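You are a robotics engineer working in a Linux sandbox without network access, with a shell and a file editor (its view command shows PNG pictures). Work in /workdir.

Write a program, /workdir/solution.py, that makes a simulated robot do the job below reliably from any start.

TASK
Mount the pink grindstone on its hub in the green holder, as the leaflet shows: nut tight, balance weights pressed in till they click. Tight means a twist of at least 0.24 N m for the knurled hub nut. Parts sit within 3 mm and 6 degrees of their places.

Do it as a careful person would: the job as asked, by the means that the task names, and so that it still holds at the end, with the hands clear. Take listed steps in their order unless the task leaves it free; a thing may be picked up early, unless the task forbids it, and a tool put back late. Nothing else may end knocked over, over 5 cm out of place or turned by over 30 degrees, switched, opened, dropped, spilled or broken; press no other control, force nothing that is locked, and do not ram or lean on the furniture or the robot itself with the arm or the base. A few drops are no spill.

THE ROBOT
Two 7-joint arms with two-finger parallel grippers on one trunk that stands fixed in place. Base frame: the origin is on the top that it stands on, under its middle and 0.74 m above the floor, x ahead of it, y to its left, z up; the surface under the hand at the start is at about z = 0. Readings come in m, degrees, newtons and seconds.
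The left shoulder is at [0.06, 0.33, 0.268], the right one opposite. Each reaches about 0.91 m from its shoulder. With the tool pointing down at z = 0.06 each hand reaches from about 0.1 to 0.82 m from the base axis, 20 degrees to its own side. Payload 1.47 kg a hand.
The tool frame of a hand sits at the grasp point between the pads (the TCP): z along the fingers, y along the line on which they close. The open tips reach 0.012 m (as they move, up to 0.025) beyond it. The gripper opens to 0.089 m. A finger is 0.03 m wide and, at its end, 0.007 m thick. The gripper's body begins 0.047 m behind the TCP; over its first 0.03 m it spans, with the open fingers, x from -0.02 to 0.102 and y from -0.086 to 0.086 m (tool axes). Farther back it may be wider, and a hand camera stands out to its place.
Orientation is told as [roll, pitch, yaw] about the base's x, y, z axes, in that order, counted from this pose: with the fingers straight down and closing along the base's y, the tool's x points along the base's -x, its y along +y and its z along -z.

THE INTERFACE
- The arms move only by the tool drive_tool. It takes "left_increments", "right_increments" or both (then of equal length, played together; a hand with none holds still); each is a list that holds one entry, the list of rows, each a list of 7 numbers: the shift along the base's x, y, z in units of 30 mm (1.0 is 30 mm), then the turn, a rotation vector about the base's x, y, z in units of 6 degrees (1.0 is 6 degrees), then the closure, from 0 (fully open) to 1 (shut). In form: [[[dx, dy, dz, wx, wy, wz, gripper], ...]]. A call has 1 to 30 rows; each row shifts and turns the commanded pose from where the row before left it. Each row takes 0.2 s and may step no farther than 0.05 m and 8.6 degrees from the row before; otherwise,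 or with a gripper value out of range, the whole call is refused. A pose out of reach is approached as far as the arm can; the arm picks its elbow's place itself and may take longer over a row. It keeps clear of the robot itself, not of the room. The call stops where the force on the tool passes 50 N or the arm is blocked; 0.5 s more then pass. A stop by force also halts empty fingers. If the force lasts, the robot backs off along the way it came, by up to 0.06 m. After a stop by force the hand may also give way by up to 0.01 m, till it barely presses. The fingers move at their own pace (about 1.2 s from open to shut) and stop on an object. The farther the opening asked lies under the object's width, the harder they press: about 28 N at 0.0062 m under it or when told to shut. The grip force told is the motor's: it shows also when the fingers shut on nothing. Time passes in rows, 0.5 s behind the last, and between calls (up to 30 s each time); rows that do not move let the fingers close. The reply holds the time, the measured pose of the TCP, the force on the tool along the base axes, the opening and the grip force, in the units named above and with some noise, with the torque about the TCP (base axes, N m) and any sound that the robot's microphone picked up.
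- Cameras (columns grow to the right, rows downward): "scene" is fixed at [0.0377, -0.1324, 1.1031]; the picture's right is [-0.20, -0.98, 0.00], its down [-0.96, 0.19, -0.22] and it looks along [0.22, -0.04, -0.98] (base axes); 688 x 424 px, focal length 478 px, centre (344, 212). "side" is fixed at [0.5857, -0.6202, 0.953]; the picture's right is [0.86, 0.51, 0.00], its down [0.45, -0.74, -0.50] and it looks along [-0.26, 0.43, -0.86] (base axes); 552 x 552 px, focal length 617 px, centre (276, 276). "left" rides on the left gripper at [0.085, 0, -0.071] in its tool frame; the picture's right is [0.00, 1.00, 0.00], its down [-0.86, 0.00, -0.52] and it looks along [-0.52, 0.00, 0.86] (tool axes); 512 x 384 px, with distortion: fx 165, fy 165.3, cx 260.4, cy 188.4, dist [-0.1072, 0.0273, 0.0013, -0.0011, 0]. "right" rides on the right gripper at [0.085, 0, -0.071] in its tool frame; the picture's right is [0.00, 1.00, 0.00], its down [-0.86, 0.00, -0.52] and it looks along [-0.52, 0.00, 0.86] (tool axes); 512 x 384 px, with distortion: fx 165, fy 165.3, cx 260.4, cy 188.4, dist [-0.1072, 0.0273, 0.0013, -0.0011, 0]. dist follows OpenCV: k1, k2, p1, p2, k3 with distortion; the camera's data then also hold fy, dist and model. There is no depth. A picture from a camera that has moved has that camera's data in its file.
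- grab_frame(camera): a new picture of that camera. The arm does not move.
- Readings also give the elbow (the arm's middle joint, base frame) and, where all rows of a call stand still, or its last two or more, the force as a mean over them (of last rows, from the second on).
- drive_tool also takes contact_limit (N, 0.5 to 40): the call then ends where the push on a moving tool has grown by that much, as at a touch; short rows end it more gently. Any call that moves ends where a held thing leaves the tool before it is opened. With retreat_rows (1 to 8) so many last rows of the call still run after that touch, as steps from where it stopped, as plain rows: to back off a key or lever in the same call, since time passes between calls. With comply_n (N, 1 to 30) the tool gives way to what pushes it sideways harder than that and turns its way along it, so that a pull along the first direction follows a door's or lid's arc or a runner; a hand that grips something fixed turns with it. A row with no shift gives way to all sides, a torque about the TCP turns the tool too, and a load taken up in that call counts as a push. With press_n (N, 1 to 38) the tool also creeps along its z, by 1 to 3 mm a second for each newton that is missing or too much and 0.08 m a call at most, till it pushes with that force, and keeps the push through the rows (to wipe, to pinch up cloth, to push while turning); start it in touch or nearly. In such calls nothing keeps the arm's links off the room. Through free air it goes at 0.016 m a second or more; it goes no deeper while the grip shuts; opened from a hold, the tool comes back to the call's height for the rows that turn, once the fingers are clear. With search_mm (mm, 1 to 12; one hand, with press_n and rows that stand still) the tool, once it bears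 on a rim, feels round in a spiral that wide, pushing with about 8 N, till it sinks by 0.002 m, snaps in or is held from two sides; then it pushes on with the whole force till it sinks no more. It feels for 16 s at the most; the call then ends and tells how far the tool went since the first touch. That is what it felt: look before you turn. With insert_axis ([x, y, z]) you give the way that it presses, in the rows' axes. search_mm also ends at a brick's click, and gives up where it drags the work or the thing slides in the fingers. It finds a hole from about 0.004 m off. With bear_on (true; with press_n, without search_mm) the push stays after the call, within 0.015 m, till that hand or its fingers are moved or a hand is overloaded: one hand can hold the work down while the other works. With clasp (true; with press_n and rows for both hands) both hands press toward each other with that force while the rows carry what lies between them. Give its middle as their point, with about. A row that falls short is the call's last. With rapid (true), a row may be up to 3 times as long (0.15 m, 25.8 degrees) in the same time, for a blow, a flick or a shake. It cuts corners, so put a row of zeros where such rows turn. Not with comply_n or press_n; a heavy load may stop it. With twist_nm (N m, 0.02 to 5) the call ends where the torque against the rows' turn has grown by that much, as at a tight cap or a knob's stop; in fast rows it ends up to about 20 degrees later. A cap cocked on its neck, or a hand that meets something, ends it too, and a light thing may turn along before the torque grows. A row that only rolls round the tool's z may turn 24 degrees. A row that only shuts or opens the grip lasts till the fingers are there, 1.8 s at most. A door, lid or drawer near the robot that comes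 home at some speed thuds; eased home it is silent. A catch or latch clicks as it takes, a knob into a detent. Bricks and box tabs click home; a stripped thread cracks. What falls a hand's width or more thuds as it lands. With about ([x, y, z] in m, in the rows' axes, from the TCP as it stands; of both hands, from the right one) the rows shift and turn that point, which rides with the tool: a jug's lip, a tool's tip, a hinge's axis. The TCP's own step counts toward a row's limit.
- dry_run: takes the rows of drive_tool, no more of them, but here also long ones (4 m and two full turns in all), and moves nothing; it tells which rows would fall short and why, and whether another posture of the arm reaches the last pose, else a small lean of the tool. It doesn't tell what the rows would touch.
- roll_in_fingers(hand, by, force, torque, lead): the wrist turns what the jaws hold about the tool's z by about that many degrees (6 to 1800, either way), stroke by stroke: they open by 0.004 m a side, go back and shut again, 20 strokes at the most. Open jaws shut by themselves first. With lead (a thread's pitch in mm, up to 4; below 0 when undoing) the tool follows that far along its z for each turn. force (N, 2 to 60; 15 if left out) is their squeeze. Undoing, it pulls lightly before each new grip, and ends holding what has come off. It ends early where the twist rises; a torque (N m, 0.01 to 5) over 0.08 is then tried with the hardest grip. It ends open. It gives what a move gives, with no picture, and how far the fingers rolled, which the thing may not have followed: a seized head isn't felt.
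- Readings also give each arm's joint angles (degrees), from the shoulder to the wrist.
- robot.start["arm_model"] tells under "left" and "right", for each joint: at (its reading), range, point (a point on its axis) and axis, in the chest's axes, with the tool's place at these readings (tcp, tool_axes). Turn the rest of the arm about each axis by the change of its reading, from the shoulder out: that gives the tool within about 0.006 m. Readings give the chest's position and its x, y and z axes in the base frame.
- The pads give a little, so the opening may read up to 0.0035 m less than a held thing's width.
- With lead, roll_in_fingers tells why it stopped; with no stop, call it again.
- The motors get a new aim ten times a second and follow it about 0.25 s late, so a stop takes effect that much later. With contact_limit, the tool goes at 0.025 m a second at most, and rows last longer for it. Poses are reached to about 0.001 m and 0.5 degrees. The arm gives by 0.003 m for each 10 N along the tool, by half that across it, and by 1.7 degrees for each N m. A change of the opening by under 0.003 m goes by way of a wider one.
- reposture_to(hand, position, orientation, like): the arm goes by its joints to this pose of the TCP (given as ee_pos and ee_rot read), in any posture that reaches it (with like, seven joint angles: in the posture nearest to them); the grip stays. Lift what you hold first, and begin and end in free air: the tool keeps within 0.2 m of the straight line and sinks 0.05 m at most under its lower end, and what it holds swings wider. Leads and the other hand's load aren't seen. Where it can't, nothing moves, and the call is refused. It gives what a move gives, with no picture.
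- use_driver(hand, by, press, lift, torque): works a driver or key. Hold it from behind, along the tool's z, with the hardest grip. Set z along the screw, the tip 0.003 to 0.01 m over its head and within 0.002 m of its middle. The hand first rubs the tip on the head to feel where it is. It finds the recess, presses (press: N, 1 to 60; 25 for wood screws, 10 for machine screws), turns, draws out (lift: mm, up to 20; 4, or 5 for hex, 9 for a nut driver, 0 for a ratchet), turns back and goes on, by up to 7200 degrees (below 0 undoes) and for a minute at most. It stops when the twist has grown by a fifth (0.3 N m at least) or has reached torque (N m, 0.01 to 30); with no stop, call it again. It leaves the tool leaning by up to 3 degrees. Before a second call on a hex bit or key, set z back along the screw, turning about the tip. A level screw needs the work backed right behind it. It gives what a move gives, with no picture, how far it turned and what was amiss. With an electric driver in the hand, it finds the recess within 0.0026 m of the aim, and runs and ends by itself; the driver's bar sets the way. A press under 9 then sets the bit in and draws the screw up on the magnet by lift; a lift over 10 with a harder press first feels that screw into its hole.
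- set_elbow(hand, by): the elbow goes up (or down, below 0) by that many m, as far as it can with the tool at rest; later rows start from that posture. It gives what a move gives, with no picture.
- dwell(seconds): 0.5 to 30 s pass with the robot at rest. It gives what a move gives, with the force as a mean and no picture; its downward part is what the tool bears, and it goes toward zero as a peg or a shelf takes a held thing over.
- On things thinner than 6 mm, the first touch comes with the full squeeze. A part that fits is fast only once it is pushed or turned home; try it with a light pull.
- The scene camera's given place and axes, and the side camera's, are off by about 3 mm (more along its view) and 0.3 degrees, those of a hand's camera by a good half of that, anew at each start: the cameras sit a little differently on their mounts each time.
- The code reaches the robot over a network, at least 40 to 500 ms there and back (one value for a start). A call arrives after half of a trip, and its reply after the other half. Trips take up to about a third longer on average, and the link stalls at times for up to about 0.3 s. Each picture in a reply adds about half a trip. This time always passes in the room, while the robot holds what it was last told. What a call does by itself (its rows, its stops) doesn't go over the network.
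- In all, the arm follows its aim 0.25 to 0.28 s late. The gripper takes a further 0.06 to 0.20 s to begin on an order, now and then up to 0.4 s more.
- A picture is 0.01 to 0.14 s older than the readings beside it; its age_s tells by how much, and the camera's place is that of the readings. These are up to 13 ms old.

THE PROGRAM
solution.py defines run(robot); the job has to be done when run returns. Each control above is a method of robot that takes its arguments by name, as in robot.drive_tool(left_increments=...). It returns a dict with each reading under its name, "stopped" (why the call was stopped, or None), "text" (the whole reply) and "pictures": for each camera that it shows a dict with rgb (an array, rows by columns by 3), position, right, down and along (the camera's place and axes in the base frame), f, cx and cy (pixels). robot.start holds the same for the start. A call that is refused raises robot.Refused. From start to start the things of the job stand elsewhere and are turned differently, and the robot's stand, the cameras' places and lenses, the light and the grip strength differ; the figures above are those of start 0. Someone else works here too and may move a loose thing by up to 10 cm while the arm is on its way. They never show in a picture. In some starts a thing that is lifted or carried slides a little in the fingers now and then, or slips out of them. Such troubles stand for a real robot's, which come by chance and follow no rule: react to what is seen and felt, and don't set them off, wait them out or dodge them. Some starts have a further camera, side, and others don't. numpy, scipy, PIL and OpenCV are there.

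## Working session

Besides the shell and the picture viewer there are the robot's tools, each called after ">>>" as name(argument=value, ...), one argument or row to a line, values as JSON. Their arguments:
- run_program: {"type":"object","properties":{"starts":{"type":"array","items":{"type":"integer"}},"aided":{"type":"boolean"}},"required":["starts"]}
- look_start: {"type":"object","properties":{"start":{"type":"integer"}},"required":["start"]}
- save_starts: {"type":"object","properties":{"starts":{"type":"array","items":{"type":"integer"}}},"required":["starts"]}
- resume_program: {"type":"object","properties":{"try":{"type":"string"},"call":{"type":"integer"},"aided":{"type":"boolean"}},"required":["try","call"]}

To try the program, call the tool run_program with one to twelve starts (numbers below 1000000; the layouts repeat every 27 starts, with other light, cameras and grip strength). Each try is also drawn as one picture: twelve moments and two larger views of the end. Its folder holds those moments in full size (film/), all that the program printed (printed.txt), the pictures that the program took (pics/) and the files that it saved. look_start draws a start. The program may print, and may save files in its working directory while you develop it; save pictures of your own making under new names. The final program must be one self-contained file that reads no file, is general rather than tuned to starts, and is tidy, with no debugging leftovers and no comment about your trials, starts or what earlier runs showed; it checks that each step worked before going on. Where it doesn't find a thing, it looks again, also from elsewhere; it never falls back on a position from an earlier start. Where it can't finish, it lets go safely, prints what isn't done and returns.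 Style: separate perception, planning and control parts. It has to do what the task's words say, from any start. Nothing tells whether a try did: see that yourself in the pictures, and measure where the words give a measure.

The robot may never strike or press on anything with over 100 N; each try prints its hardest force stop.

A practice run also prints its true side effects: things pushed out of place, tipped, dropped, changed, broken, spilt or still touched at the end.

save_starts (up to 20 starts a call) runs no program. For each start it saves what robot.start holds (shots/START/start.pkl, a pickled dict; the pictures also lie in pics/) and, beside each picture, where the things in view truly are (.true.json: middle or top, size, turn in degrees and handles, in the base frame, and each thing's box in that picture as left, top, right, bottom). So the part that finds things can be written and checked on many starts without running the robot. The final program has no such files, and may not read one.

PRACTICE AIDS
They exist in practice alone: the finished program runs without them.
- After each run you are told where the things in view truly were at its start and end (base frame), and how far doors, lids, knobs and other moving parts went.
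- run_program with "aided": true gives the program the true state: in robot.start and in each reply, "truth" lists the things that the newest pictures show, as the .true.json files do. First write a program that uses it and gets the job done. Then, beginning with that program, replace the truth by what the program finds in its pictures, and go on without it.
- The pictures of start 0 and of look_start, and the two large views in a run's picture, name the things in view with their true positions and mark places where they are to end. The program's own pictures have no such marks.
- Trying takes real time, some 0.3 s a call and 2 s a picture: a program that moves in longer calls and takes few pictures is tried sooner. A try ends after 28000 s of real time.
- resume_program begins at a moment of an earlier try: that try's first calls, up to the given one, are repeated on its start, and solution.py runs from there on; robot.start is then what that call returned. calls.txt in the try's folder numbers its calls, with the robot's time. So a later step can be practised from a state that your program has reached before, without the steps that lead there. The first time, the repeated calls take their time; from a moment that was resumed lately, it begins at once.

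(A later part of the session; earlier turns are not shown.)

```bash
cd /workdir; cat src/p8_job.py
```

```text
ATTEMPTS = 7
NUT_TORQUES = (0.32, 0.28)
# How high and how slanted a seated part may look; one that is not seated stands higher than that.
SEAT_TOLERANCES = {"hub": (0.005, 6), "blotter": (0.003, 6), "stone": (0.003, 4), "flange": (0.003, 7),
                   "nut": (0.003, 9)}


class Handler:
    """Takes up, carries and sets down parts with one hand."""

    def __init__(self, scout):
        self.scout, self.pilot, self.rig = scout, scout.pilot, scout.rig
        self.planner, self.bench = scout.planner, scout.bench

    def in_hand(self, hand):
        return self.pilot.held[hand].moved(self.rig.rotation(hand), self.rig.position(hand))

    def in_tool_axes(self, hand, part):
        return part.seen_from(self.rig.rotation(hand), self.rig.position(hand))

    def fetch(self, kind, seats):
        """Takes up a loose part of a kind so that it can go to one of the seats for its grip; gives the hand."""
        parts = self.scout.loose(kind)
        hand = self.take_up(parts, grips, lambda hand, held: self.planner.placings(hand, held, seats(held)))
        if hand is None:
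            self.set_aside(parts[0])
            raise Setback(f"the {kind} first had to be moved to where there is more room")
        return hand

    def set_aside(self, part):
        """Moves a loose part to a free spot on the bench, and as nearly upright as can be."""
        def onward(hand, held):
            return [replace(stance, cost=stance.cost + effort)
                    for place, effort in places for stance in self.planner.pickings(hand, place, held)]

        for lean in (0, *part.shape.toppled) if part.lying else (0,):
            places = self.planner.handy_places(part, lean)
            if hand := self.take_up([part], partial(bench_grips, lean=lean) if part.lying else grips, onward):
                break
        else:
            raise Trouble(f"no hand can take up the {part.kind} at {part.middle.round(3)}")
        if not self.pilot.reach_any(onward(hand, self.pilot.held[hand])):
            raise Setback(f"the {hand} arm finds no way to a free spot")
        self.check_grip(hand)
        level = part.shape.rest_height(lean) * UP
        self.rig.shift(hand, -backing(self.rig.rotation(hand), self.rise(hand, level) - 0.006), contact_limit=5)
        self.lower(hand, level, 3)
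        part = self.release(hand)
        part.foot[2] = level[2]
        self.bench.parts.append(part)
        self.scout.expect(part, self.scout.look(hand))

    def take_up(self, parts, ways, onward):
        """Takes up the handiest of the parts; gives the hand, or None."""
        spoilt = []
        for _ in range(ATTEMPTS):
            plans = [(part, *plan) for part in parts
                     if (plan := self.planner.picking(part, ways(part), onward, spoilt))]
            if not plans:
                break
            part, stance, held = min(plans, key=lambda plan: plan[1].cost - 10 * plan[0].lying)
            self.rig.set_opening(stance.hand, part.shape.grip_width + JAW_ROOM)
            if self.pilot.reach(stance) and self.grasp(part, stance, held):
                return stance.hand
            spoilt.append(stance)
        return None

    def grasp(self, part, stance, held):
        """Goes down to a part, grips it and comes back up; tells whether it is in the hand."""
        rig, hand, rotation = self.rig, stance.hand, stance.rotation
        self.scout.expect(part, self.scout.look(hand))
        if not rig.reaches(hand, part.foot - rotation @ held.foot, rotation):
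            return False
        aloft = backing(rotation, part.shape.height * part.axis[2] * 0.5 + 0.018)
        rig.move(hand, part.foot - rotation @ held.foot + aloft, rotation)
        views = self.scout.look(hand)
        if self.scout.confirm(part, views):
            position = part.foot - rotation @ held.foot
            rig.align(hand, position, rotation, speed=0.025, contact_limit=5)
            if np.linalg.norm(rig.position(hand) - position) < 0.003 and self.grip(hand, part, held):
                rig.shift(hand, LIFT_OFF * UP, speed=0.02)
                rig.move(hand, stance.position, rotation)
                self.pilot.check_hold(hand)
                return True
        rig.move(hand, stance.position, rotation)
        self.scout.expect(part, views)
        return False

    def grip(self, hand, part, held):
        """Closes the fingers on a part, lightly on card; tells whether they have it."""
        self.rig.set_opening(hand, part.shape.grip_width - 0.003 if part.kind == "blotter" else 0.0)
        self.pilot.held[hand] = replace(held, foot=self.in_tool_axes(hand, part).foot * [1, 0, 1])
        if not self.pilot.holds(hand):
            self.pilot.held[hand] = None
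            self.rig.set_opening(hand, part.shape.grip_width + JAW_ROOM)
            return False
        self.bench.parts.remove(part)
        return True

    def check_grip(self, hand):
        """Measures how the part sits between the fingers."""
        views = self.scout.look(hand)
        self.pilot.check_hold(hand)
        part, _ = fit_held(views, self.in_hand(hand), self.rig.rotation(hand)[:, 1])
        self.pilot.held[hand] = self.in_tool_axes(hand, part)

    def bring(self, hand, seats, entry):
        """Takes the held part, upright, to just over the height at which it enters a seat; gives that seat."""
        options = seats(self.pilot.held[hand])
        stance = self.pilot.reach_any(self.planner.placings(hand, self.pilot.held[hand], options))
        if not stance:
            raise Setback(f"the {hand} arm finds no way to the place of the {self.pilot.held[hand].kind}")
        seat = min((foot for foot, _ in options), key=lambda foot: level_gap(foot, self.in_hand(hand).foot))
        for clearance in (0.014, 0.004):
            self.check_grip(hand)
            position = seat * [1, 1, 0] + (entry + clearance) * UP - stance.rotation @ self.pilot.held[hand].foot
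            self.rig.align(hand, position, stance.rotation, speed=0.025, contact_limit=6)
        return seat

    def rise(self, hand, seat):
        """How far the held part is over its seat."""
        return self.in_hand(hand).foot[2] - seat[2]

    def lower(self, hand, seat, force):
        """Lowers the held part till it bears on something."""
        self.pilot.check_hold(hand)
        self.rig.feel([hand], -(self.rise(hand, seat) + 0.004) * UP, force)

    def feel_in(self, hand, seat, force, search_mm=3):
        """Lowers the held part; if it bears on a rim, feels round for the way in. Tells whether it is in."""
        self.lower(hand, seat, force)
        if self.rise(hand, seat) > 0.003:
            self.check_grip(hand)
        if self.rise(hand, seat) > 0.003:
            self.rig.stand(hand, 3, press_n=force, search_mm=search_mm, insert_axis=[0, 0, -1])
        return self.rise(hand, seat) < 0.003

    def release(self, hand):
        """Lets go and rises clear; gives the part as it was last held."""
        part, rig = self.in_hand(hand), self.rig
        rig.set_opening(hand, part.shape.grip_width + (0.008 if part.kind == "weight" else JAW_ROOM))
        self.pilot.held[hand] = None
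        self.withdraw(hand)
        return part

    def withdraw(self, hand):
        rig = self.rig
        rig.shift(hand, backing(rig.rotation(hand), 0.015), speed=0.03)
        rig.shift(hand, max(CARRY_HEIGHT + 0.03 - rig.position(hand)[2], 0.005) * UP)

    def press(self, point, yaws, opening, force):
        """Feels down with the fingertips towards a point of the stack; tells how far over it they met something."""
        stance = self.pilot.reach_any(self.planner.pressings(point, yaws, opening))
        if not stance:
            raise Trouble("no hand gets over the stack to press on it")
        rig, hand = self.rig, stance.hand
        rig.set_opening(hand, opening)
        touching, way = point + tip_depth(opening) * UP, STUD_TOP + 0.008 - point[2]
        rig.align(hand, touching + way * UP, stance.rotation, contact_limit=5)
        rig.feel([hand], -(way + 0.003 + 0.0003 * force) * UP, force)
        rise = rig.position(hand)[2] - touching[2]
        rig.move(hand, stance.position, speed=0.05)
        return rise

    def put_down(self, hand):
        """Sets whatever is still in the hand down on what is beneath it; gives the part as it was last held."""
        if self.pilot.holds(hand):
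            self.rig.feel([hand], -(self.in_hand(hand).foot[2] + 0.004) * UP, 3, speed=0.02)
        return self.release(hand)


class StoneBearer:
    """Takes the stone from its rest to the hub between both hands."""

    def __init__(self, scout):
        self.scout, self.pilot, self.rig = scout, scout.pilot, scout.rig
        self.planner, self.bench = scout.planner, scout.bench
        self.cradle, self.stone, self.source = None, None, None

    def inward(self, hand):
        return unit(self.rig.rotation(hand)[:, 2] * [1, 1, 0])

    def go_to(self, foot, gap, speed, **options):
        ways = {hand: self.cradle.pose(hand, foot, gap)[0] - self.rig.position(hand) for hand in HANDS}
        return self.rig.move_both(ways, speed, **options)

    def squeeze(self, steps):
        """Brings the hands' push on the stone's rim to what its hold needs; tells whether that was reached."""
        wanted = 9.0 if self.cradle.touch < 0 else 18.0
        for _ in range(steps):
            lacks = {hand: wanted + self.rig.force(hand) @ self.inward(hand) for hand in HANDS}
            if np.mean(list(lacks.values())) < 1.5:
                return True
            self.rig.move_both({hand: min(lacks[hand] / 2200, 0.003) * self.inward(hand) for hand in HANDS}, 0.01)
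        return False

    def take(self, stone, cradle):
        """Lifts the stone; tells whether it came up."""
        rig, self.cradle, aloft = self.rig, cradle, carried(stone.foot, CRADLE_HEIGHT)
        for hand in HANDS:
            rig.set_opening(hand, cradle.opening)
            stance = self.planner.stance_at(hand, *cradle.pose(hand, aloft, cradle.free_gap))
            if not self.pilot.reach(stance, other_stays=hand == HANDS[1]):
                return False
        self.scout.expect(stone, self.scout.look(*HANDS))
        if not all(rig.reaches(hand, *cradle.pose(hand, stone.foot, 0.0)) for hand in HANDS):
            return False
        self.go_to(stone.foot + 0.045 * UP, cradle.free_gap, 0.08)
        views = self.scout.look(*HANDS)
        if self.scout.confirm(stone, views) and not self.go_to(stone.foot, cradle.free_gap, 0.02, contact_limit=6):
            if not self.go_to(stone.foot, 0.001, 0.02, contact_limit=6) and self.squeeze(10):
                self.bench.parts.remove(stone)
                self.stone, self.source = stone, stone.foot
                self.bear(stone.foot + 0.012 * UP, 0.015)
                self.check_hold()
                self.bear(aloft, 0.05)
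                return True
            self.part_hands()
        self.raise_hands()
        self.scout.expect(stone, views)
        return False

    def bear(self, foot, speed, swung=0.0):
        """Carries the stone to a place and a share of the swing, and levels it if it leans much.

        The robot stops when a finger loses touch; the hold is then checked before going on.
        """
        rig = self.rig
        for _ in range(ATTEMPTS):
            lean = np.degrees(np.cross(self.stone.axis, UP))
            swing = np.mean([wrap(self.cradle.bearings[hand] + swung * self.cradle.swing - azimuth(-self.inward(hand)))
                             for hand in HANDS])
            held = [self.stone.seen_from(rig.rotation(hand), rig.position(hand)) for hand in HANDS]
            for levelling in (unit(lean) * max(np.linalg.norm(lean) - 2.0, 0), 0.0):
                paths = rig.carrying(self.stone.foot, foot - self.stone.foot, swing * UP + levelling, speed)
                if all(rig.reaches(hand, places[-1], axes[-1]) for hand, (places, axes) in paths.items()):
                    break
            else:
                raise Setback("the arms cannot both reach the stone's next place")
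            stopped = rig.follow(paths)
            self.stone = Part("stone", np.mean([part.moved(rig.rotation(hand), rig.position(hand)).foot
                                                for part, hand in zip(held, HANDS)], axis=0))
            if not stopped:
                return
            self.check_hold()
        raise Setback("the arms were stopped again and again while they carried the stone")

    def bears_weight(self):
        self.rig.rest()
        return sum(self.rig.force(hand)[2] for hand in HANDS) < -0.55 * STONE_WEIGHT

    def check_hold(self):
        """Renews the squeeze and measures how the stone lies between the hands."""
        firm = self.squeeze(4)
        guesses = [pose for sunk in (0.0, 0.004) for pose in leaning(self.stone.moved(np.eye(3), -sunk * UP), 5, 10)]
        stone, support = fit_part(self.scout.look(*HANDS), guesses, np.eye(3), 0.005, LEVEL)
        if not firm or support < 0.8 * LEAST_SUPPORT["stone"]:
            raise Setback("the stone is not firmly between the hands")
        self.stone = stone

    def put_on(self):
        """Sets the lifted stone on the hub."""
        for height, speed in ((CRADLE_HEIGHT, 0.05), (STUD_TOP + 0.006, 0.02), (SPIGOT_TOP + 0.004, 0.02)):
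            self.check_hold()
            self.bear(self.bench.holder.origin + height * UP, speed, swung=1.0)
        self.put_down(STONE_SEAT)

    def put_back(self):
        """Takes the stone back to where it came from if it is still held; gives it as it was last held."""
        if level_gap(self.stone.foot, self.bench.holder.origin) > 0.01 and self.bears_weight():
            self.rig.move_both(dict.fromkeys(HANDS, (self.source - self.stone.foot) * [1, 1, 0]), 0.03)
            self.stone = Part("stone", self.source * [1, 1, 0] + self.stone.foot * UP)
        return self.put_down(self.source[2])

    def put_down(self, height):
        """Lowers the stone, to a height at most, till its weight is taken, and lets go; gives it as last held."""
        stone, self.stone = self.stone, None
        lowest = self.rig.position("left")[2] + height - 0.003 - stone.foot[2]
        for _ in range(3):
            way = lowest - self.rig.position("left")[2]
            if way > -0.002 or not self.bears_weight():
                break
            self.rig.feel(HANDS, way * UP, 8)
        self.part_hands()
        self.raise_hands()
        return stone

    def part_hands(self):
        """A move ends where the fingers lose touch, so it is repeated."""
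        rig = self.rig
        goals = {hand: rig.position(hand) - (self.cradle.free_gap + 0.004) * self.inward(hand) for hand in HANDS}
        for _ in range(4):
            ways = {hand: goals[hand] - rig.position(hand) for hand in HANDS}
            if max(level_gap(way, 0) for way in ways.values()) > 0.002:
                rig.move_both(ways, 0.01)

    def raise_hands(self):
        self.rig.move_both({hand: max(CRADLE_HEIGHT - self.rig.position(hand)[2], 0.005) * UP for hand in HANDS}, 0.06)


class Job:
    """The steps of the leaflet, each with a check of whether it worked."""

    def __init__(self, scout):
        self.scout, self.pilot, self.rig = scout, scout.pilot, scout.rig
        self.planner, self.bench = scout.planner, scout.bench
        self.handler, self.bearer = Handler(scout), StoneBearer(scout)
        self.failed_cradles, self.empty_holes, self.nut_is_tight = [], [], False

    def steps(self):
        """For each of STEP_NAMES, what is done and what tells whether it worked."""
        def ring(kind, seat):
            return partial(self.mount_ring, kind, seat), partial(self.inspect_ring, kind, seat)

        return [(self.mount_hub, partial(self.inspect, "hub", HUB_SEAT)),
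                ring("blotter", LOWER_BLOTTER_SEAT),
                (self.mount_stone, partial(self.inspect_ring, "stone", STONE_SEAT)),
                ring("blotter", UPPER_BLOTTER_SEAT),
                ring("flange", FLANGE_SEAT),
                (self.start_nut, partial(self.inspect, "nut", NUT_START)),
                (self.tighten_nut, self.inspect_nut),
                *[(self.mount_weight, self.inspect_weight)] * COUNTS["weight"]]

    def persist(self, act, check):
        """Repeats a step till its check is passed. A part that fell over the holder may be in its place."""
        for _ in range(ATTEMPTS):
            try:
                act()
            except Setback as setback:
                print(f"Setback: {setback}.")
                part = self.empty_hands()
                if part is None:
                    continue
                if level_gap(part.foot, self.bench.holder.origin) > 0.03:
                    self.scout.lose(part)
                    continue
            if check():
                return
        raise Trouble(f"{ATTEMPTS} attempts have failed")

    def empty_hands(self):
        """Sets down what is held; gives the part as it was last held, or None."""
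        for hand in HANDS:
            if self.pilot.held[hand]:
                return self.handler.put_down(hand)
        return self.bearer.put_back() if self.bearer.stone else None

    def stand_clear(self):
        self.empty_hands()
        for hand in HANDS:
            self.pilot.make_way(hand, spheres(self.bench.holder.origin + STUD_TOP * UP, 0.12))

    def on_axis(self, height):
        return lambda _: [(self.bench.holder.origin + height * UP, yaw) for yaw in YAWS]

    def in_holes(self, held):
        """The fingers stay on the weight's outer side."""
        flip = 180 * (held.middle[0] < 0)
        return [(hole, azimuth(hole - self.bench.holder.origin) + flip) for hole in self.empty_holes]

    def inspect(self, kind, seat):
        """Whether a part that was just let go sits at its height on the holder's axis."""
        origin, (most_rise, most_lean) = self.bench.holder.origin, SEAT_TOLERANCES[kind]
        part, support = fit_stacked(self.scout.circle_stack(2), kind, origin, spaced(seat, seat + 0.027, 0.003))
        if support < 0.8 * LEAST_SUPPORT[kind]:
            self.scout.lose(part)
            return False
        if level_gap(part.foot, origin) < 0.003 and part.foot[2] < seat + most_rise and part.lean < most_lean:
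            part = Part(kind, origin + seat * UP, mounted=True)
        self.bench.parts.append(part)
        return part.mounted

    def inspect_ring(self, kind, seat):
        """As inspect, but a part that has caught on the spigot is first pushed down."""
        origin = self.bench.holder.origin
        if self.inspect(kind, seat):
            return True
        for part in self.bench.loose(kind):
            if level_gap(part.middle, origin) < 0.008:
                self.handler.press(origin + (seat + part.shape.height) * UP, YAWS, SHAPES["hub"].grip_width + 0.009, 5)
                self.bench.parts.remove(part)
                return self.inspect(kind, seat)
        return False

    def mount_hub(self):
        """The square foot is turned on the socket's rim till it drops in."""
        rig, handler, seats = self.rig, self.handler, self.on_axis(HUB_SEAT)
        if (hub := self.scout.loose("hub")[0]).lying:
            handler.set_aside(hub)
        hand = handler.fetch("hub", seats)
        seat = handler.bring(hand, seats, COLLAR_TOP)
        handler.lower(hand, seat, 5)
        angle = self.planner.swing(rig.stance(hand), seat, 100.0, rig.opening(hand))
        if handler.rise(hand, seat) > 0.004 and angle:
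            turns = turn(np.outer(np.linspace(0, angle, MOST_ROWS + 1)[1:], UP))
            rig.follow({hand: (seat + turns @ (rig.position(hand) - seat), turns @ rig.rotation(hand))},
                       press_n=6, insert_axis=[0, 0, -1], twist_nm=0.15)
            rig.stand(hand, 10, press_n=6, insert_axis=[0, 0, -1])
        handler.release(hand)

    def mount_ring(self, kind, height):
        handler, seats = self.handler, self.on_axis(height)
        hand = handler.fetch(kind, seats)
        seat = handler.bring(hand, seats, SPIGOT_TOP)
        if kind == "blotter":
            handler.lower(hand, seat, 5)
        else:
            handler.feel_in(hand, seat, 6)
        handler.release(hand)

    def clear_round_holder(self):
        """Moves away the loose parts that the mounted stone would make hard to get at."""
        for part in self.bench.loose():
            if part.kind != "stone" and level_gap(part.middle, self.bench.holder.origin) < 0.16:
                if self.planner.later_effort(part, grips(part)) > 3.5:
                    self.handler.set_aside(part)

    def mount_stone(self):
        self.clear_round_holder()
        stone = self.scout.loose("stone")[0]
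        cradle = self.planner.cradling(stone, self.failed_cradles)
        if cradle is None:
            others = [part for part in self.bench.loose() if part is not stone]
            self.handler.set_aside(min(others, key=lambda part: level_gap(part.middle, stone.middle)))
            raise Setback("room had to be made beside the stone")
        if not self.bearer.take(stone, cradle):
            self.failed_cradles.append(cradle)
            raise Setback("the hands got no hold of the stone")
        self.bearer.put_on()

    def start_nut(self):
        handler, seats = self.handler, self.on_axis(NUT_START)
        hand = handler.fetch("nut", seats)
        handler.feel_in(hand, handler.bring(hand, seats, STUD_TOP), 5)
        handler.release(hand)

    def tighten_nut(self):
        """Rolls the nut down; the lesser torque is for fingers that slip before the greater one."""
        rig, nut = self.rig, self.bench.stack("nut")[0]
        held, _ = next(grips(nut))
        stance = self.pilot.reach_any([
            replace(stance, cost=stance.cost + abs(stance.joints[6]) / 200)
            for hand in HANDS for stance in self.planner.placings(hand, held, self.on_axis(NUT_SEAT)(held))])
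        if not stance:
            raise Trouble("no hand gets over the nut")
        hand = stance.hand
        rig.set_opening(hand, nut.shape.grip_width + JAW_ROOM)
        rig.align(hand, nut.foot - stance.rotation @ held.foot, stance.rotation, speed=0.025, contact_limit=5)
        self.nut_is_tight = any(rig.screw(hand, torque) for torque in NUT_TORQUES)
        nut.foot[2] = max((rig.position(hand) + rig.rotation(hand) @ held.foot)[2], NUT_SEAT)
        self.handler.withdraw(hand)

    def inspect_nut(self):
        """Whether the tight nut bears on the flange; the flange's holes are found in the same views."""
        views, nut = self.scout.circle_stack(3), self.bench.stack("nut")[0]
        seen, _ = fit_stacked(views, "nut", self.bench.holder.origin, spaced(NUT_SEAT, STUD_TOP, 0.003))
        nut.foot[2] = max(seen.foot[2], NUT_SEAT)
        holes, clearness = find_holes(views, self.bench.stack("flange")[0])
        self.empty_holes = list(holes * [1, 1, 0] + WEIGHT_SEAT * UP)
        return self.nut_is_tight and nut.foot[2] < NUT_SEAT + 0.0025 and clearness > 0.1

    def mount_weight(self):
        handler = self.handler
        self.rig.sounds.clear()
        hand = handler.fetch("weight", self.in_holes)
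        for search_mm in (3, 4, 5):
            seat = handler.bring(hand, self.in_holes, NUT_SEAT)
            if handler.feel_in(hand, seat, 10, search_mm) or self.rig.heard_click():
                break
            self.rig.shift(hand, (CARRY_HEIGHT - handler.in_hand(hand).foot[2]) * UP, speed=0.03)
        else:
            handler.lower(hand, seat, 5)
        handler.release(hand)

    def inspect_weight(self):
        """Whether a further weight stands in a hole and has clicked; it is pressed home if it has not yet."""
        views = self.scout.circle_stack(2)
        weights = [Part("weight", hole, mounted=True) for hole in self.empty_holes]
        supports = [fit_resting(views, [weight], 0.002)[1] for weight in weights]
        weight = weights[int(np.argmax(supports))]
        if not self.rig.heard_click() and not (max(supports) > LEAST_SUPPORT["weight"] and self.press_home(weight)):
            self.scout.lose(weight)
            return False
        if any("pop" in sound for sound in self.rig.sounds):
            for earlier in self.bench.stack("weight"):
                self.press_home(earlier)
        self.bench.parts.append(weight)
        del self.empty_holes[weights.index(weight)]
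        return True

    def press_home(self, weight):
        """Presses on a weight with shut fingertips that miss the nut; tells whether it clicked or is that deep."""
        outward = azimuth(weight.foot - self.bench.holder.origin)
        point = weight.foot + weight.shape.height * UP + 0.011 * heading(outward)
        for force in (14, 24):
            rise = self.handler.press(point, outward + np.array([0.0, 180.0]), 0.0, force)
            if self.rig.heard_click():
                return True
        return abs(rise) < 0.002


STEP_NAMES = ("hub into the holder", "first blotter on", "stone on", "second blotter on", "outer flange on",
              "nut on the stud", "nut tight", "first weight in", "second weight in", "third weight in")


def run(robot):
    job, done = None, 0
    try:
        rig = Rig(robot)
        bench, views = find_bench(rig)
        job = Job(Scout(Pilot(rig, Planner(rig.chains, bench))))
        job.scout.survey(views)
        for act, check in job.steps():
            job.persist(act, check)
            print(f"Done: {STEP_NAMES[done]}.")
            done += 1
    except (Trouble, robot.Refused) as trouble:
        print(f"Stopped: {trouble}. Not done: {', '.join(STEP_NAMES[done:])}.")
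    finally:
        if job:
            job.stand_clear()
```

```bash
cd /workdir; cat src/p5_planning.py
```

```text
# ======================================================================================
# Planning: grips, postures and ways that keep clear of everything else
# ======================================================================================

YAWS = np.arange(0.0, 360.0, 15.0)
PITCHES = (0, 15, -15, 30, -30, 45, -45)
CARRY_HEIGHT = STUD_TOP + 0.022
CRADLE_HEIGHT = STUD_TOP + 0.038
JAW_ROOM = 0.014
LIFT_OFF = 0.008
CRADLE_PITCH = 33.0
# How high the fingertips may meet the stone (see Cradle), each with a cost.
CRADLE_TOUCHES = ((-0.009, 0.0), (-0.005, 1.0), (0.007, 4.5))
FIXTURE_SIZES = {"crate": (0.103, 0.15, 0.103, 0.014), "block": (0.0625, 0.017, 0.011, 0.003),
                 "board": (0.08, 0.03, 0.006, 0.003)}


def part_spheres(part):
    """Points all over a part."""
    points = []
    for radius, bottom, top in part.shape.sections:
        for circle in spaced(0, radius, 0.012)[1:]:
            around = heading(spaced(0, 360, np.degrees((0.004 if circle == radius else 0.012) / circle))[1:])
            points += [around * circle + height * UP
                       for height in (spaced(bottom, top, 0.016) if circle == radius else [top])]
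    return spheres(np.vstack(points) @ part.frame.T + part.foot, 0.0)


def stand_spheres(part):
    """The rest or the peg that a part lies on."""
    around = 0.026 * heading(YAWS) if part.kind == "stone" else 0.008 * heading(YAWS[::3])
    return spheres(part.foot + np.vstack([around - 0.008 * UP, 0.3 * around]), 0.008)


def slab_spheres(place, half_x, half_y, top, radius):
    step = max(0.008, 2 * radius)
    return spheres(place.to_base(lattice(spaced(-half_x, half_x, step), spaced(-half_y, half_y, step),
                                         spaced(0, top, 0.05)[1:])), radius)


@dataclass
class Bench:
    """All that is known of the bench."""
    holder: Place
    leaflet: Place
    posts: list
    parts: list = field(default_factory=list)
    fixtures: dict = field(default_factory=dict)
    stands: list = field(default_factory=list)
    surveyed: bool = False

    def loose(self, kind=None):
        return [part for part in self.parts if not part.mounted and kind in (None, part.kind)]

    def stack(self, kind=None):
        return [part for part in self.parts if part.mounted and kind in (None, part.kind)]

    def unmounted(self, kind):
        return COUNTS[kind] - len(self.stack(kind))

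    def note(self, found):
        """Takes in newly seen loose parts; one too many of a kind replaces the nearest that was not seen."""
        self.parts = [part for part in self.parts if part.mounted or not any(
            new.kind == part.kind and level_gap(new.middle, part.middle) < 0.012 for new in found)]
        unseen = self.loose()
        self.parts += found
        for kind in COUNTS:
            news = [new.middle for new in found if new.kind == kind]
            while len(self.loose(kind)) > self.unmounted(kind):
                self.parts.remove(min((part for part in self.loose(kind) if part in unseen),
                                      key=lambda part: level_gap(np.array(news), part.middle).min()))
        for part in found:
            if abs(part.foot[2] - STAND_HEIGHTS.get(part.kind, np.inf)) < 0.002:
                stand = stand_spheres(part)
                self.stands = [old for old in self.stands if level_gap(old[0], stand[0]) > 0.005] + [stand]

    def bounds(self):
        corners = self.holder.to_base(lattice(BENCH_DEPTH, BENCH_WIDTH, [0.0]))
        return corners.min(axis=0), corners.max(axis=0)

    def open_at(self, points):
        """Where neither the leaflet nor the robot takes up the bench."""
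        local = self.leaflet.to_local(points)
        free = self.covers(points, 0.02) & ((local[..., 0] < 0) | (np.abs(local[..., 1]) > LEAFLET_WIDTH / 2 + 0.01))
        for post in self.posts:
            free &= level_gap(points, post) > 0.068
        return free

    def levels(self, kind, points):
        """The heights at which a loose part may rest, each with where that is."""
        aside = level_gap(points, self.holder.origin)
        yield 0.0, np.abs(self.holder.to_local(points)[..., :2]).max(axis=-1) > PLATE_HALF
        if kind in STAND_HEIGHTS:
            yield STAND_HEIGHTS[kind], aside > PLATE_HALF
        if self.stack("stone"):
            yield UPPER_BLOTTER_SEAT, (aside > SHAPES["flange"].radius + 0.004) & (aside < SHAPES["stone"].radius)

    def covers(self, points, margin):
        local = self.holder.to_local(points)
        return ((local[..., 0] > BENCH_DEPTH[0] + margin) & (local[..., 0] < BENCH_DEPTH[1] - margin)
                & (local[..., 1] > BENCH_WIDTH[0] + margin) & (local[..., 1] < BENCH_WIDTH[1] - margin))

    def wall_room(self, points):
        """Distance from the walls behind and to the right, and from the things on the next bench."""
        local = self.holder.to_local(points)
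        return np.min([BENCH_DEPTH[1] - local[..., 0], local[..., 1] - BENCH_WIDTH[0],
                       BENCH_WIDTH[1] + 0.3 - local[..., 1]], axis=0)

    def obstacles(self, without=()):
        sheet = lattice(spaced(-LEAFLET_WIDTH / 2, LEAFLET_WIDTH / 2, 0.02), spaced(0, LEAFLET_LENGTH, 0.02))
        rows = [MAST, spheres(self.leaflet.to_base(leaflet_points(*sheet.T)), 0.014),
                slab_spheres(self.holder, PLATE_HALF, PLATE_HALF, PLATE_TOP, 0.0),
                slab_spheres(self.holder, COLLAR_HALF, COLLAR_HALF, COLLAR_TOP, 0.0),
                spheres(self.holder.to_base(lattice([-0.044, 0.044], [-0.044, 0.044], [PLATE_TOP])), 0.007)]
        rows += [slab_spheres(place, *FIXTURE_SIZES[name]) for name, place in self.fixtures.items()]
        if not self.surveyed:
            blanket = lattice(spaced(*BENCH_DEPTH, 0.04), spaced(*BENCH_WIDTH, 0.04), [0.055])
            rows.append(spheres(self.holder.to_base(blanket + np.outer(blanket[:, 0] > 0.2, 0.045 * UP)), 0.02))
        return np.vstack(rows + self.stands + [part_spheres(part) for part in self.parts if part not in without])


@dataclass
class Stance:
    """A pose of a hand in free air, with the arm's posture there."""
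    hand: str
    position: np.ndarray
    rotation: np.ndarray
    joints: np.ndarray
    cost: float = 0.0


@dataclass
class Cradle:
    """How both hands hold the stone, which is too wide for one: the open fingers slope in towards it.

    `touch` is the height of the fingertips' corners over the stone's underside. Below zero the stone
    lies on the fingers; above zero, for where there is no room beneath, they clasp its side.
    On the way to the holder the whole hold turns by `swing`.
    """
    opening: float
    touch: float
    bearings: dict
    swing: float = 0.0

    @property
    def half_angle(self):
        return np.degrees(np.arcsin(self.opening / SHAPES["stone"].grip_width))

    @property
    def underlap(self):
        return max(-self.touch, 0) * np.tan(np.radians(CRADLE_PITCH))

    @property
    def free_gap(self):
        return self.underlap + 0.005

    def pose(self, hand, foot, gap):
        """A hand's pose at `gap` from a stone."""
        bearing = self.bearings[hand]
        rotation = tool_rotation(CRADLE_PITCH, bearing)
        reach = SHAPES["stone"].radius * np.cos(np.radians(self.half_angle)) - self.underlap + gap
        corner = [FINGER_HALF, 0.0, tip_depth(self.opening)]
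        return foot + reach * heading(bearing) + self.touch * UP - rotation @ corner, rotation


def carried(foot, height=CARRY_HEIGHT):
    """The point over a place at the height at which parts are carried."""
    return foot * [1, 1, 0] + height * UP


def backing(rotations, rise):
    """The way back along the fingers that raises the hand by so much."""
    return rotations[..., 2] * rise / np.minimum(rotations[..., 2:, 2], -0.4)


def pitch_of(held):
    """The tool's pitch at which a held part is upright."""
    return np.degrees(np.arctan2(held.axis[0], -held.axis[2]))


def held_part(kind, pitch, across, height):
    """A part in the tool's axes: its axis meets the fingers' ends at `across`, at `height` over its foot."""
    axis = tool_rotation(pitch, 0.0).T @ UP
    return Part(kind, np.array([across, 0.0, tip_depth(SHAPES[kind].grip_width)]) - height * axis, axis)


def grips(part):
    """Ways to hold a part such that it can be mounted from there, each with a cost."""
    if part.kind == "weight":
        # Near the fingers' side, and leaning away from it: the nut stands right beside the hole.
        for lean, side in itertools.product((45, 35) if part.lying else (0, 15, 28, 40), (1, -1)):
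            across = FINGER_HALF - 0.005 / np.cos(np.radians(lean))
            sink = (FINGER_HALF + across) * np.sin(np.radians(lean))
            height = 0.0125 if part.lying else max(0.0105, 0.002 + sink)
            yield held_part("weight", side * lean, side * across, height), 0 if part.lying else (lean / 22) ** 2
        return
    if part.kind == "nut" and part.lying:
        yield from ((held_part("nut", pitch, 0.0, 0.004), 0) for pitch in (45, -45, 35, -35))
        return
    lowest = {"hub": 0.029, "flange": 0.0025, "nut": 0.005, "blotter": -min(0.004, part.foot[2] - 0.0003)}[part.kind]
    for pitch in PITCHES:
        across = -0.009 * np.clip(pitch / 30, -1, 1)
        height = lowest + (FINGER_HALF - abs(across)) * np.sin(np.radians(abs(pitch)))
        yield held_part(part.kind, pitch, across, height), (pitch / 25) ** 2


def bench_grips(part, lean):
    """Ways to hold a toppled part, only to set it down elsewhere with the given lean."""
    shape, across = part.shape, spaced(-0.0105, 0.0105, 0.0015)[:, None]
    _, bottom, top = shape.sections[shape.gripped]
    middle, tip = (bottom + top) / 2, tip_depth(shape.grip_width)
    # The fingers' corners stay over the bench in both poses, and over the hub's own flange.
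    floors = [(rest, shape.rest_height(rest) + middle * np.cos(np.radians(rest))) for rest in (part.lean, lean)]
    leans, rooms = np.transpose(floors + [(0.0, middle - bottom - 0.002)] * (part.kind == "hub"))
    for slant, side in itertools.product(PITCHES, (1, -1)):
        pitch = side * ((part.lean + lean) / 2 + slant)
        tilts = np.radians(pitch - side * leans)
        camera_heights = rooms + CAMERA_IN_TOOL[0] * np.sin(tilts) + (tip - CAMERA_IN_TOOL[2]) * np.cos(tilts)
        if np.cos(tilts).min() < 0.3 or camera_heights[:2].min() < 0.03:
            continue
        sinks = FINGER_HALF * np.abs(np.sin(tilts)) + across * np.sin(tilts)
        depths = np.minimum(((rooms - 0.0015 - sinks) / np.cos(tilts)).min(axis=1), 0.008)
        best, axis = np.argmax(depths - 0.1 * np.abs(across[:, 0])), tool_rotation(pitch, 0.0).T @ UP
        if depths[best] > -0.2 * (top - bottom):
            gripped = np.array([across[best, 0], 0.0, tip - depths[best]])
            yield Part(part.kind, gripped - middle * axis, axis), (slant / 25) ** 2 - 400 * min(depths[best], 0)


def pick_rotations(part, held):
    """Tool axes with which a part that lies as it does comes to be held in the given way."""
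    yaws = YAWS if part.lean < 10 else azimuth(part.axis) + np.array([0.0, 180.0, 15.0, 195.0, -15.0, 165.0])
    return part.frame @ tool_rotation(pitch_of(held), yaws[:2] if part.lying else yaws)


def crowding(clearance, least=0.002):
    """The cost of passing close to something."""
    return np.where(clearance < least, np.inf, 3 * np.exp(-np.maximum(clearance - least, 0) / 0.005))


class Planner:
    def __init__(self, chains, bench):
        self.chains, self.bench = chains, bench
        self.columns = np.vstack([chain.column for chain in chains.values()])

    def obstacles(self, without=()):
        return np.vstack([self.bench.obstacles(without), self.columns])

    def obstacles_round_stack(self):
        obstacles = self.obstacles([part for part in self.bench.parts
                                    if level_gap(part.middle, self.bench.holder.origin) < 0.03])
        return obstacles[level_gap(obstacles[:, :3], self.bench.holder.origin) > 0.045]

    def arm_spheres(self, hand, joints):
        """Spheres that hold an arm and its hand in all the given postures."""
        chain = self.chains[hand]
        tcp, tool, _, _ = chain.forward(joints)
        rows = [spheres(tcp + tool @ centre, radius) for centre, radius in (
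            ([0, 0, -0.01], 0.06), ([0, 0, -0.08], 0.085), ([0, 0, -0.15], 0.06), (CAMERA_IN_TOOL, 0.045))]
        return np.vstack(rows + [chain.links(joints).reshape(-1, 4)])

    def clearance(self, hand, positions, rotations, joints, boxes, obstacles, held=None):
        """For each pose, the least distance of arm, hand and held part from the obstacles."""
        centres, halves = boxes.mean(axis=1), (boxes[:, 1] - boxes[:, 0]) / 2
        chain = self.chains[hand]
        apart = np.vstack([obstacles[level_gap(obstacles[:, :3], chain.shoulder) > 0.001],
                           spheres(self.chains[other(hand)].shoulder + np.outer([0.05, 0.2], UP), 0.14)])
        least = []
        for position, rotation, links in zip(positions, rotations, chain.links(joints)):
            local = (obstacles[:, :3] - position) @ rotation
            near = np.linalg.norm(local - [0, 0, -0.09], axis=1) - obstacles[:, 3] < 0.23
            local, radii = local[near], obstacles[near, 3]
            beyond = np.abs(local[:, None] - centres) - halves
            gaps = [np.linalg.norm(np.maximum(beyond, 0), axis=2).min(axis=1) - radii,
                    sphere_gaps(links, apart), self.bench.wall_room(links[:, :3]) - links[:, 3],
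                    self.bench.wall_room(centres @ rotation.T + position) - 0.05]
            floors = position[2] + centres @ rotation[2] - halves @ np.abs(rotation[2])
            gaps.append(np.where(floors > 0, floors + 0.05 * (boxes[:, 0, 2] > -0.035), floors))
            if held is not None:
                along = (local - held.foot) @ held.axis
                aside = np.linalg.norm(np.cross(local - held.foot, held.axis), axis=1)
                gaps += [np.hypot(np.maximum(aside - radius, 0), along - np.clip(along, bottom, top)) - radii + 0.0015
                         for radius, bottom, top in held.shape.sections]
            least.append(np.concatenate(gaps).min())
        return np.array(least)

    def postures(self, hand, positions, rotations):
        """For each pose the easiest posture, and its strain."""
        chain = self.chains[hand]
        seeds = chain.seed(positions, rotations)
        seeds = np.vstack([seeds, seeds * [1, 1, 1, 1, 1, 1, -1]])
        joints, strain = chain.solve(np.tile(positions, (2, 1)), np.tile(rotations, (2, 1, 1)), seeds)
        best = np.arange(len(positions)) + len(positions) * strain.reshape(2, -1).argmin(axis=0)
        return joints[best], strain[best]

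    def stances(self, hand, positions, rotations, ways, boxes, obstacles, held=None, least=0.002):
        """The stances at `ways` from the poses from which the hand can go straight to them."""
        low, strain = self.postures(hand, positions, rotations)
        reached = np.isfinite(strain)
        if not reached.any():
            return []
        positions, rotations, ways, low, strain = (
            values[reached] for values in (positions, rotations, ways + 0 * positions, low, strain))
        high, high_strain = self.chains[hand].solve(positions + ways, rotations, low)
        room = np.min([self.clearance(hand, positions + share * ways, rotations, low + share * (high - low),
                                      boxes, obstacles, held if share > 0.1 else None)
                       for share in ((0.0, 0.12, 0.25, 0.42, 0.6, 1.0) if ways.any() else (0.0,))], axis=0)
        costs = np.maximum(strain, high_strain) + crowding(room, least) + (np.abs(high - low).max(axis=1) / 50) ** 4
        return [Stance(hand, *entry) for entry in zip(positions + ways, rotations, high, costs) if entry[-1] < 8]

    def placings(self, hand, held, seats):
        """Stances above the seats (foot and tool yaw) from which a held part can be set down upright."""
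        feet, yaws = (np.array(column) for column in zip(*seats))
        rotations, width = tool_rotation(pitch_of(held), yaws), held.shape.grip_width
        return self.stances(hand, feet - rotations @ held.foot, rotations, carried(feet) - feet,
                            hand_boxes(width, width + JAW_ROOM), self.obstacles_round_stack())

    def pickings(self, hand, part, held):
        rotations, width = pick_rotations(part, held), part.shape.grip_width
        beneath = self.bench.stack() if level_gap(part.foot, self.bench.holder.origin) < 0.012 else []
        return self.stances(hand, part.foot - rotations @ held.foot, rotations,
                            backing(rotations, max(CARRY_HEIGHT - part.foot[2], 0.05)),
                            hand_boxes(width, width + JAW_ROOM), self.obstacles([part] + beneath), held)

    def picking(self, part, ways, onward=None, spoilt=()):
        """The best stance above a part and which of the ways to grip it from there, or None.

        `onward` gives for a hand and a grip the stances that the part may go to; `spoilt` are stances that failed.
        """
        best = None
        for (held, grip_cost), hand in itertools.product(sorted(ways, key=lambda way: way[1]), HANDS):
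            if best is not None and best[0].cost <= grip_cost + 0.1:
                break
            stances = [replace(stance, cost=stance.cost + 4 * sum(alike(stance, bad) for bad in spoilt))
                       for stance in self.pickings(hand, part, held)]
            later = [stance.cost for stance in onward(hand, held)] if stances and onward else [0.0]
            if stances and later:
                stance = cheapest(stances)
                stance.cost += grip_cost + min(later)
                if best is None or stance.cost < best[0].cost:
                    best = stance, held
        return best

    def pressings(self, point, yaws, opening):
        """Stances over the stack from which the fingertips can go straight down to a point."""
        positions = np.tile(point + tip_depth(opening) * UP, (len(yaws), 1))
        return [stance for hand in HANDS for stance in self.stances(
            hand, positions, tool_rotation(0.0, yaws), carried(point) + 0.01 * UP - point,
            hand_boxes(opening, opening + JAW_ROOM), self.obstacles_round_stack())]

    def later_effort(self, part, ways):
        """The cost of taking up a part in one of the given ways once the stone is on the hub."""
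        stone = Part("stone", self.bench.holder.origin + STONE_SEAT * UP, mounted=True)
        parts = [known for known in self.bench.parts if known.kind != "stone"] + [stone]
        plan = Planner(self.chains, replace(self.bench, parts=parts)).picking(part, ways)
        return plan[0].cost if plan else np.inf

    def handy_places(self, part, lean):
        """A part as it would rest with a lean at spots with room all round, and the cost of taking it from each."""
        spots = self.bench.holder.to_base(lattice(spaced(-0.16, 0.1, 0.02), spaced(-0.3, 0.4, 0.02), [0.0]))
        obstacles = self.obstacles([part])
        room = sphere_gaps(spheres(spots, 0.0), obstacles[obstacles[:, 2] < 0.25] * [1, 1, 0, 1])
        way = level_gap(spots, self.bench.holder.origin)
        merit = np.minimum(room, 0.09) - 0.05 * (way + level_gap(spots, part.middle)) - (way < 0.17)
        places = []
        for _ in range(6):
            spot = spots[merit.argmax()]
            merit[level_gap(spots, spot) < 0.05] -= 1
            places += resting_poses(part.kind, spot, lean, 45.0)
        ways = [(held, cost + 2) for held, cost in grips(places[0])] + list(bench_grips(places[0], 0) if lean else ())
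        efforts = [self.later_effort(place, ways) for place in places]
        return [(places[index], efforts[index]) for index in np.argsort(efforts)[:3] if np.isfinite(efforts[index])]

    def swing(self, stance, centre, angle, opening):
        """The easier of the two turns by an angle about the vertical through a centre, or None."""
        boxes, obstacles, costs = hand_boxes(opening, opening + JAW_ROOM), self.obstacles_round_stack(), {}
        for whole in (angle, -angle):
            joints, costs[whole] = stance.joints[None], 0.0
            for rotation in turn(np.outer(np.linspace(0, whole, 8), UP))[:, None]:
                pose = centre + rotation @ (stance.position - centre), rotation @ stance.rotation
                joints, strain = self.chains[stance.hand].solve(*pose, joints)
                room = self.clearance(stance.hand, *pose, joints, boxes, obstacles)
                costs[whole] = max(costs[whole], (strain + crowding(room))[0])
        best = min(costs, key=costs.get)
        return best if costs[best] < 6 else None

    def outlooks(self, hand, eyes, pitches, opening, yaws=YAWS):
        """Stances that put the hand's camera at one of the given places, the first ones for choice."""
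        found = []
        for rank, eye in enumerate(eyes):
            rotations = np.vstack([tool_rotation(pitch, yaws) for pitch in pitches])
            stances = self.stances(hand, eye - rotations @ CAMERA_IN_TOOL, rotations, np.zeros(3),
                                   hand_boxes(opening, opening), self.obstacles(), least=0.012)
            found += [replace(stance, cost=stance.cost + 0.5 * rank) for stance in stances]
            if found and cheapest(found).cost < 0.5 * (rank + 1):
                break
        return found

    def rests(self, hand):
        """Stances high up round the shoulder, with the arm drawn in more or less."""
        radii, bearings = lattice([0.27, 0.19], np.arange(-120.0, 121.0, 20.0)).T
        positions = self.chains[hand].shoulder + radii[:, None] * heading(bearings) + np.outer(0.31 - radii, UP)
        return self.stances(hand, positions, tool_rotation(0.0, bearings + 180), np.zeros(3),
                            hand_boxes(0.0, FULL_OPENING), self.obstacles(), least=0.03)

    def routes(self, start, goal, opening, held, others):
        """Lists of stances by which an arm gets to a goal with room to spare, the shortest first."""
        hand, chain = goal.hand, self.chains[goal.hand]
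        obstacles, boxes = np.vstack([self.obstacles(), others]), hand_boxes(opening, opening)
        nodes, checked = [start, goal], {}

        def clear(first, second):
            if (first, second) not in checked:
                joints = sweep([nodes[first].joints, nodes[second].joints])
                positions, rotations, _, _ = chain.forward(joints)
                room = self.clearance(hand, positions, rotations, joints, boxes, obstacles, held)
                checked[first, second] = room.min() >= min(0.015, room[0] - 0.003 if first == 0 else 1,
                                                           room[-1] - 0.003 if second == 1 else 1)
            return checked[first, second]

        if clear(0, 1):
            yield [goal]
        for end, rise in itertools.product((start, goal), (0.05, 0.12, 0.2)):
            joints, strain = chain.solve(end.position[None] + rise * UP, end.rotation[None], end.joints[None])
            if np.isfinite(strain[0]):
                nodes.append(Stance(hand, end.position + rise * UP, end.rotation, joints[0]))
        nodes += self.rests(hand)[::3]
        lengths = [[60 + np.abs(a.joints - b.joints) @ [1, 1, 1, 1, 0.5, 0.5, 0.3] for b in nodes] for a in nodes]
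        ways = [(0, *vias, 1) for count in (1, 2, 3) for vias in itertools.permutations(range(2, len(nodes)), count)]
        for way in sorted(ways, key=lambda way: sum(lengths[a][b] for a, b in zip(way, way[1:]))):
            if all(clear(a, b) for a, b in zip(way, way[1:])):
                yield [nodes[index] for index in way[1:]]

    def cradle_costs(self, cradle, foot, obstacles):
        """The cost of holding the stone at a place, for each pair of the cradle's bearings."""
        boxes, top = hand_boxes(cradle.opening, cradle.opening), carried(foot, CRADLE_HEIGHT)
        costs, links = [], []
        for hand in HANDS:
            joints, strain = self.postures(hand, *cradle.pose(hand, top, cradle.free_gap))
            room = np.inf
            for share, gap in ((1.0, cradle.free_gap), (0.4, cradle.free_gap), (0.0, cradle.free_gap), (0.0, 0.0)):
                positions, rotations = cradle.pose(hand, foot + share * (top - foot), gap)
                joints, more = self.chains[hand].solve(positions, rotations, joints)
                straight_wrist = np.clip((22 - joints[:, 5]) / 14, 0, None) ** 2
                strain = np.maximum(strain, more + straight_wrist)
                room = np.minimum(room, self.clearance(hand, positions, rotations, joints, boxes, obstacles))
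            costs.append(strain + crowding(room))
            links.append(self.chains[hand].links(joints))
        between = np.array([[sphere_gaps(left, right).min() for right in links[1]] for left in links[0]])
        return costs[0][:, None] + costs[1] + crowding(between / 4)

    def cradling(self, stone, spoilt=()):
        """The best way to take the stone to the holder between both hands, or None."""
        bearings = np.arange(0.0, 181.0, 5.0)
        seat = self.bench.holder.origin + (STONE_SEAT - 0.006) * UP
        best, best_cost = None, 17.0
        for (touch, extra), opening in itertools.product(CRADLE_TOUCHES, (0.085, 0.068, 0.052)):
            if best_cost < extra + 1.5:
                break
            cradle = Cradle(opening, touch, {"left": bearings, "right": bearings + 180})
            stance_angle = cradle.half_angle - np.abs(bearings[:, None] - bearings) / 2
            taking = (self.cradle_costs(cradle, stone.foot, self.obstacles([stone])) + extra
                      + np.where(stance_angle > 10, (np.maximum(32 - stance_angle, 0) / 12) ** 2, np.inf)
                      + np.abs(bearings[:, None] - bearings) / 20)
            for bad in spoilt:
                taking[np.abs(bearings - bad.bearings["left"]) < 12] += 4
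            passing, setting = (
                np.pad(self.cradle_costs(cradle, foot, self.obstacles(self.bench.stack() + [stone])), len(bearings),
                       constant_values=np.inf) for foot in (carried((stone.foot + seat) / 2, CRADLE_HEIGHT), seat))
            for steps in range(-14, 15):
                half, whole = (slice(len(bearings) + lag, 2 * len(bearings) + lag) for lag in (steps // 2, steps))
                costs = taking + 0.1 * passing[half, half] + setting[whole, whole] + abs(steps) / 7
                if costs.min() < best_cost:
                    left, right = bearings[list(np.unravel_index(costs.argmin(), costs.shape))]
                    best = Cradle(opening, touch, {"left": left, "right": right + 180}, 5.0 * steps)
                    best_cost = costs.min()
        return best

    def stance_at(self, hand, position, rotation):
        return Stance(hand, position, rotation, self.postures(hand, position[None], rotation[None])[0][0])


def sphere_gaps(first, second):
    """For each of the first spheres, the gap to the nearest of the second."""
    return (cdist(first[:, :3], second[:, :3]) - second[:, 3]).min(axis=1) - first[:, 3]


def sweep(postures):
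    """Postures along straight ways of the joints from one to the next."""
    return np.vstack([np.linspace(a, b, 3 + int(np.abs((b - a) * [1, 1, 1, 1, 0.6, 0.6, 0.3]).max() / 4))
                      for a, b in zip(postures, postures[1:])])


def cheapest(stances):
    return min(stances, key=lambda stance: stance.cost)


def by_cost(stances, joints):
    """The stances in order of cost, with the way there from the given postures of the arms."""
    return sorted(stances, key=lambda stance: stance.cost + np.abs(stance.joints - joints[stance.hand]).max() / 300)


def alike(first, second):
    return first.hand == second.hand and np.trace(first.rotation.T @ second.rotation) > 2.8
```

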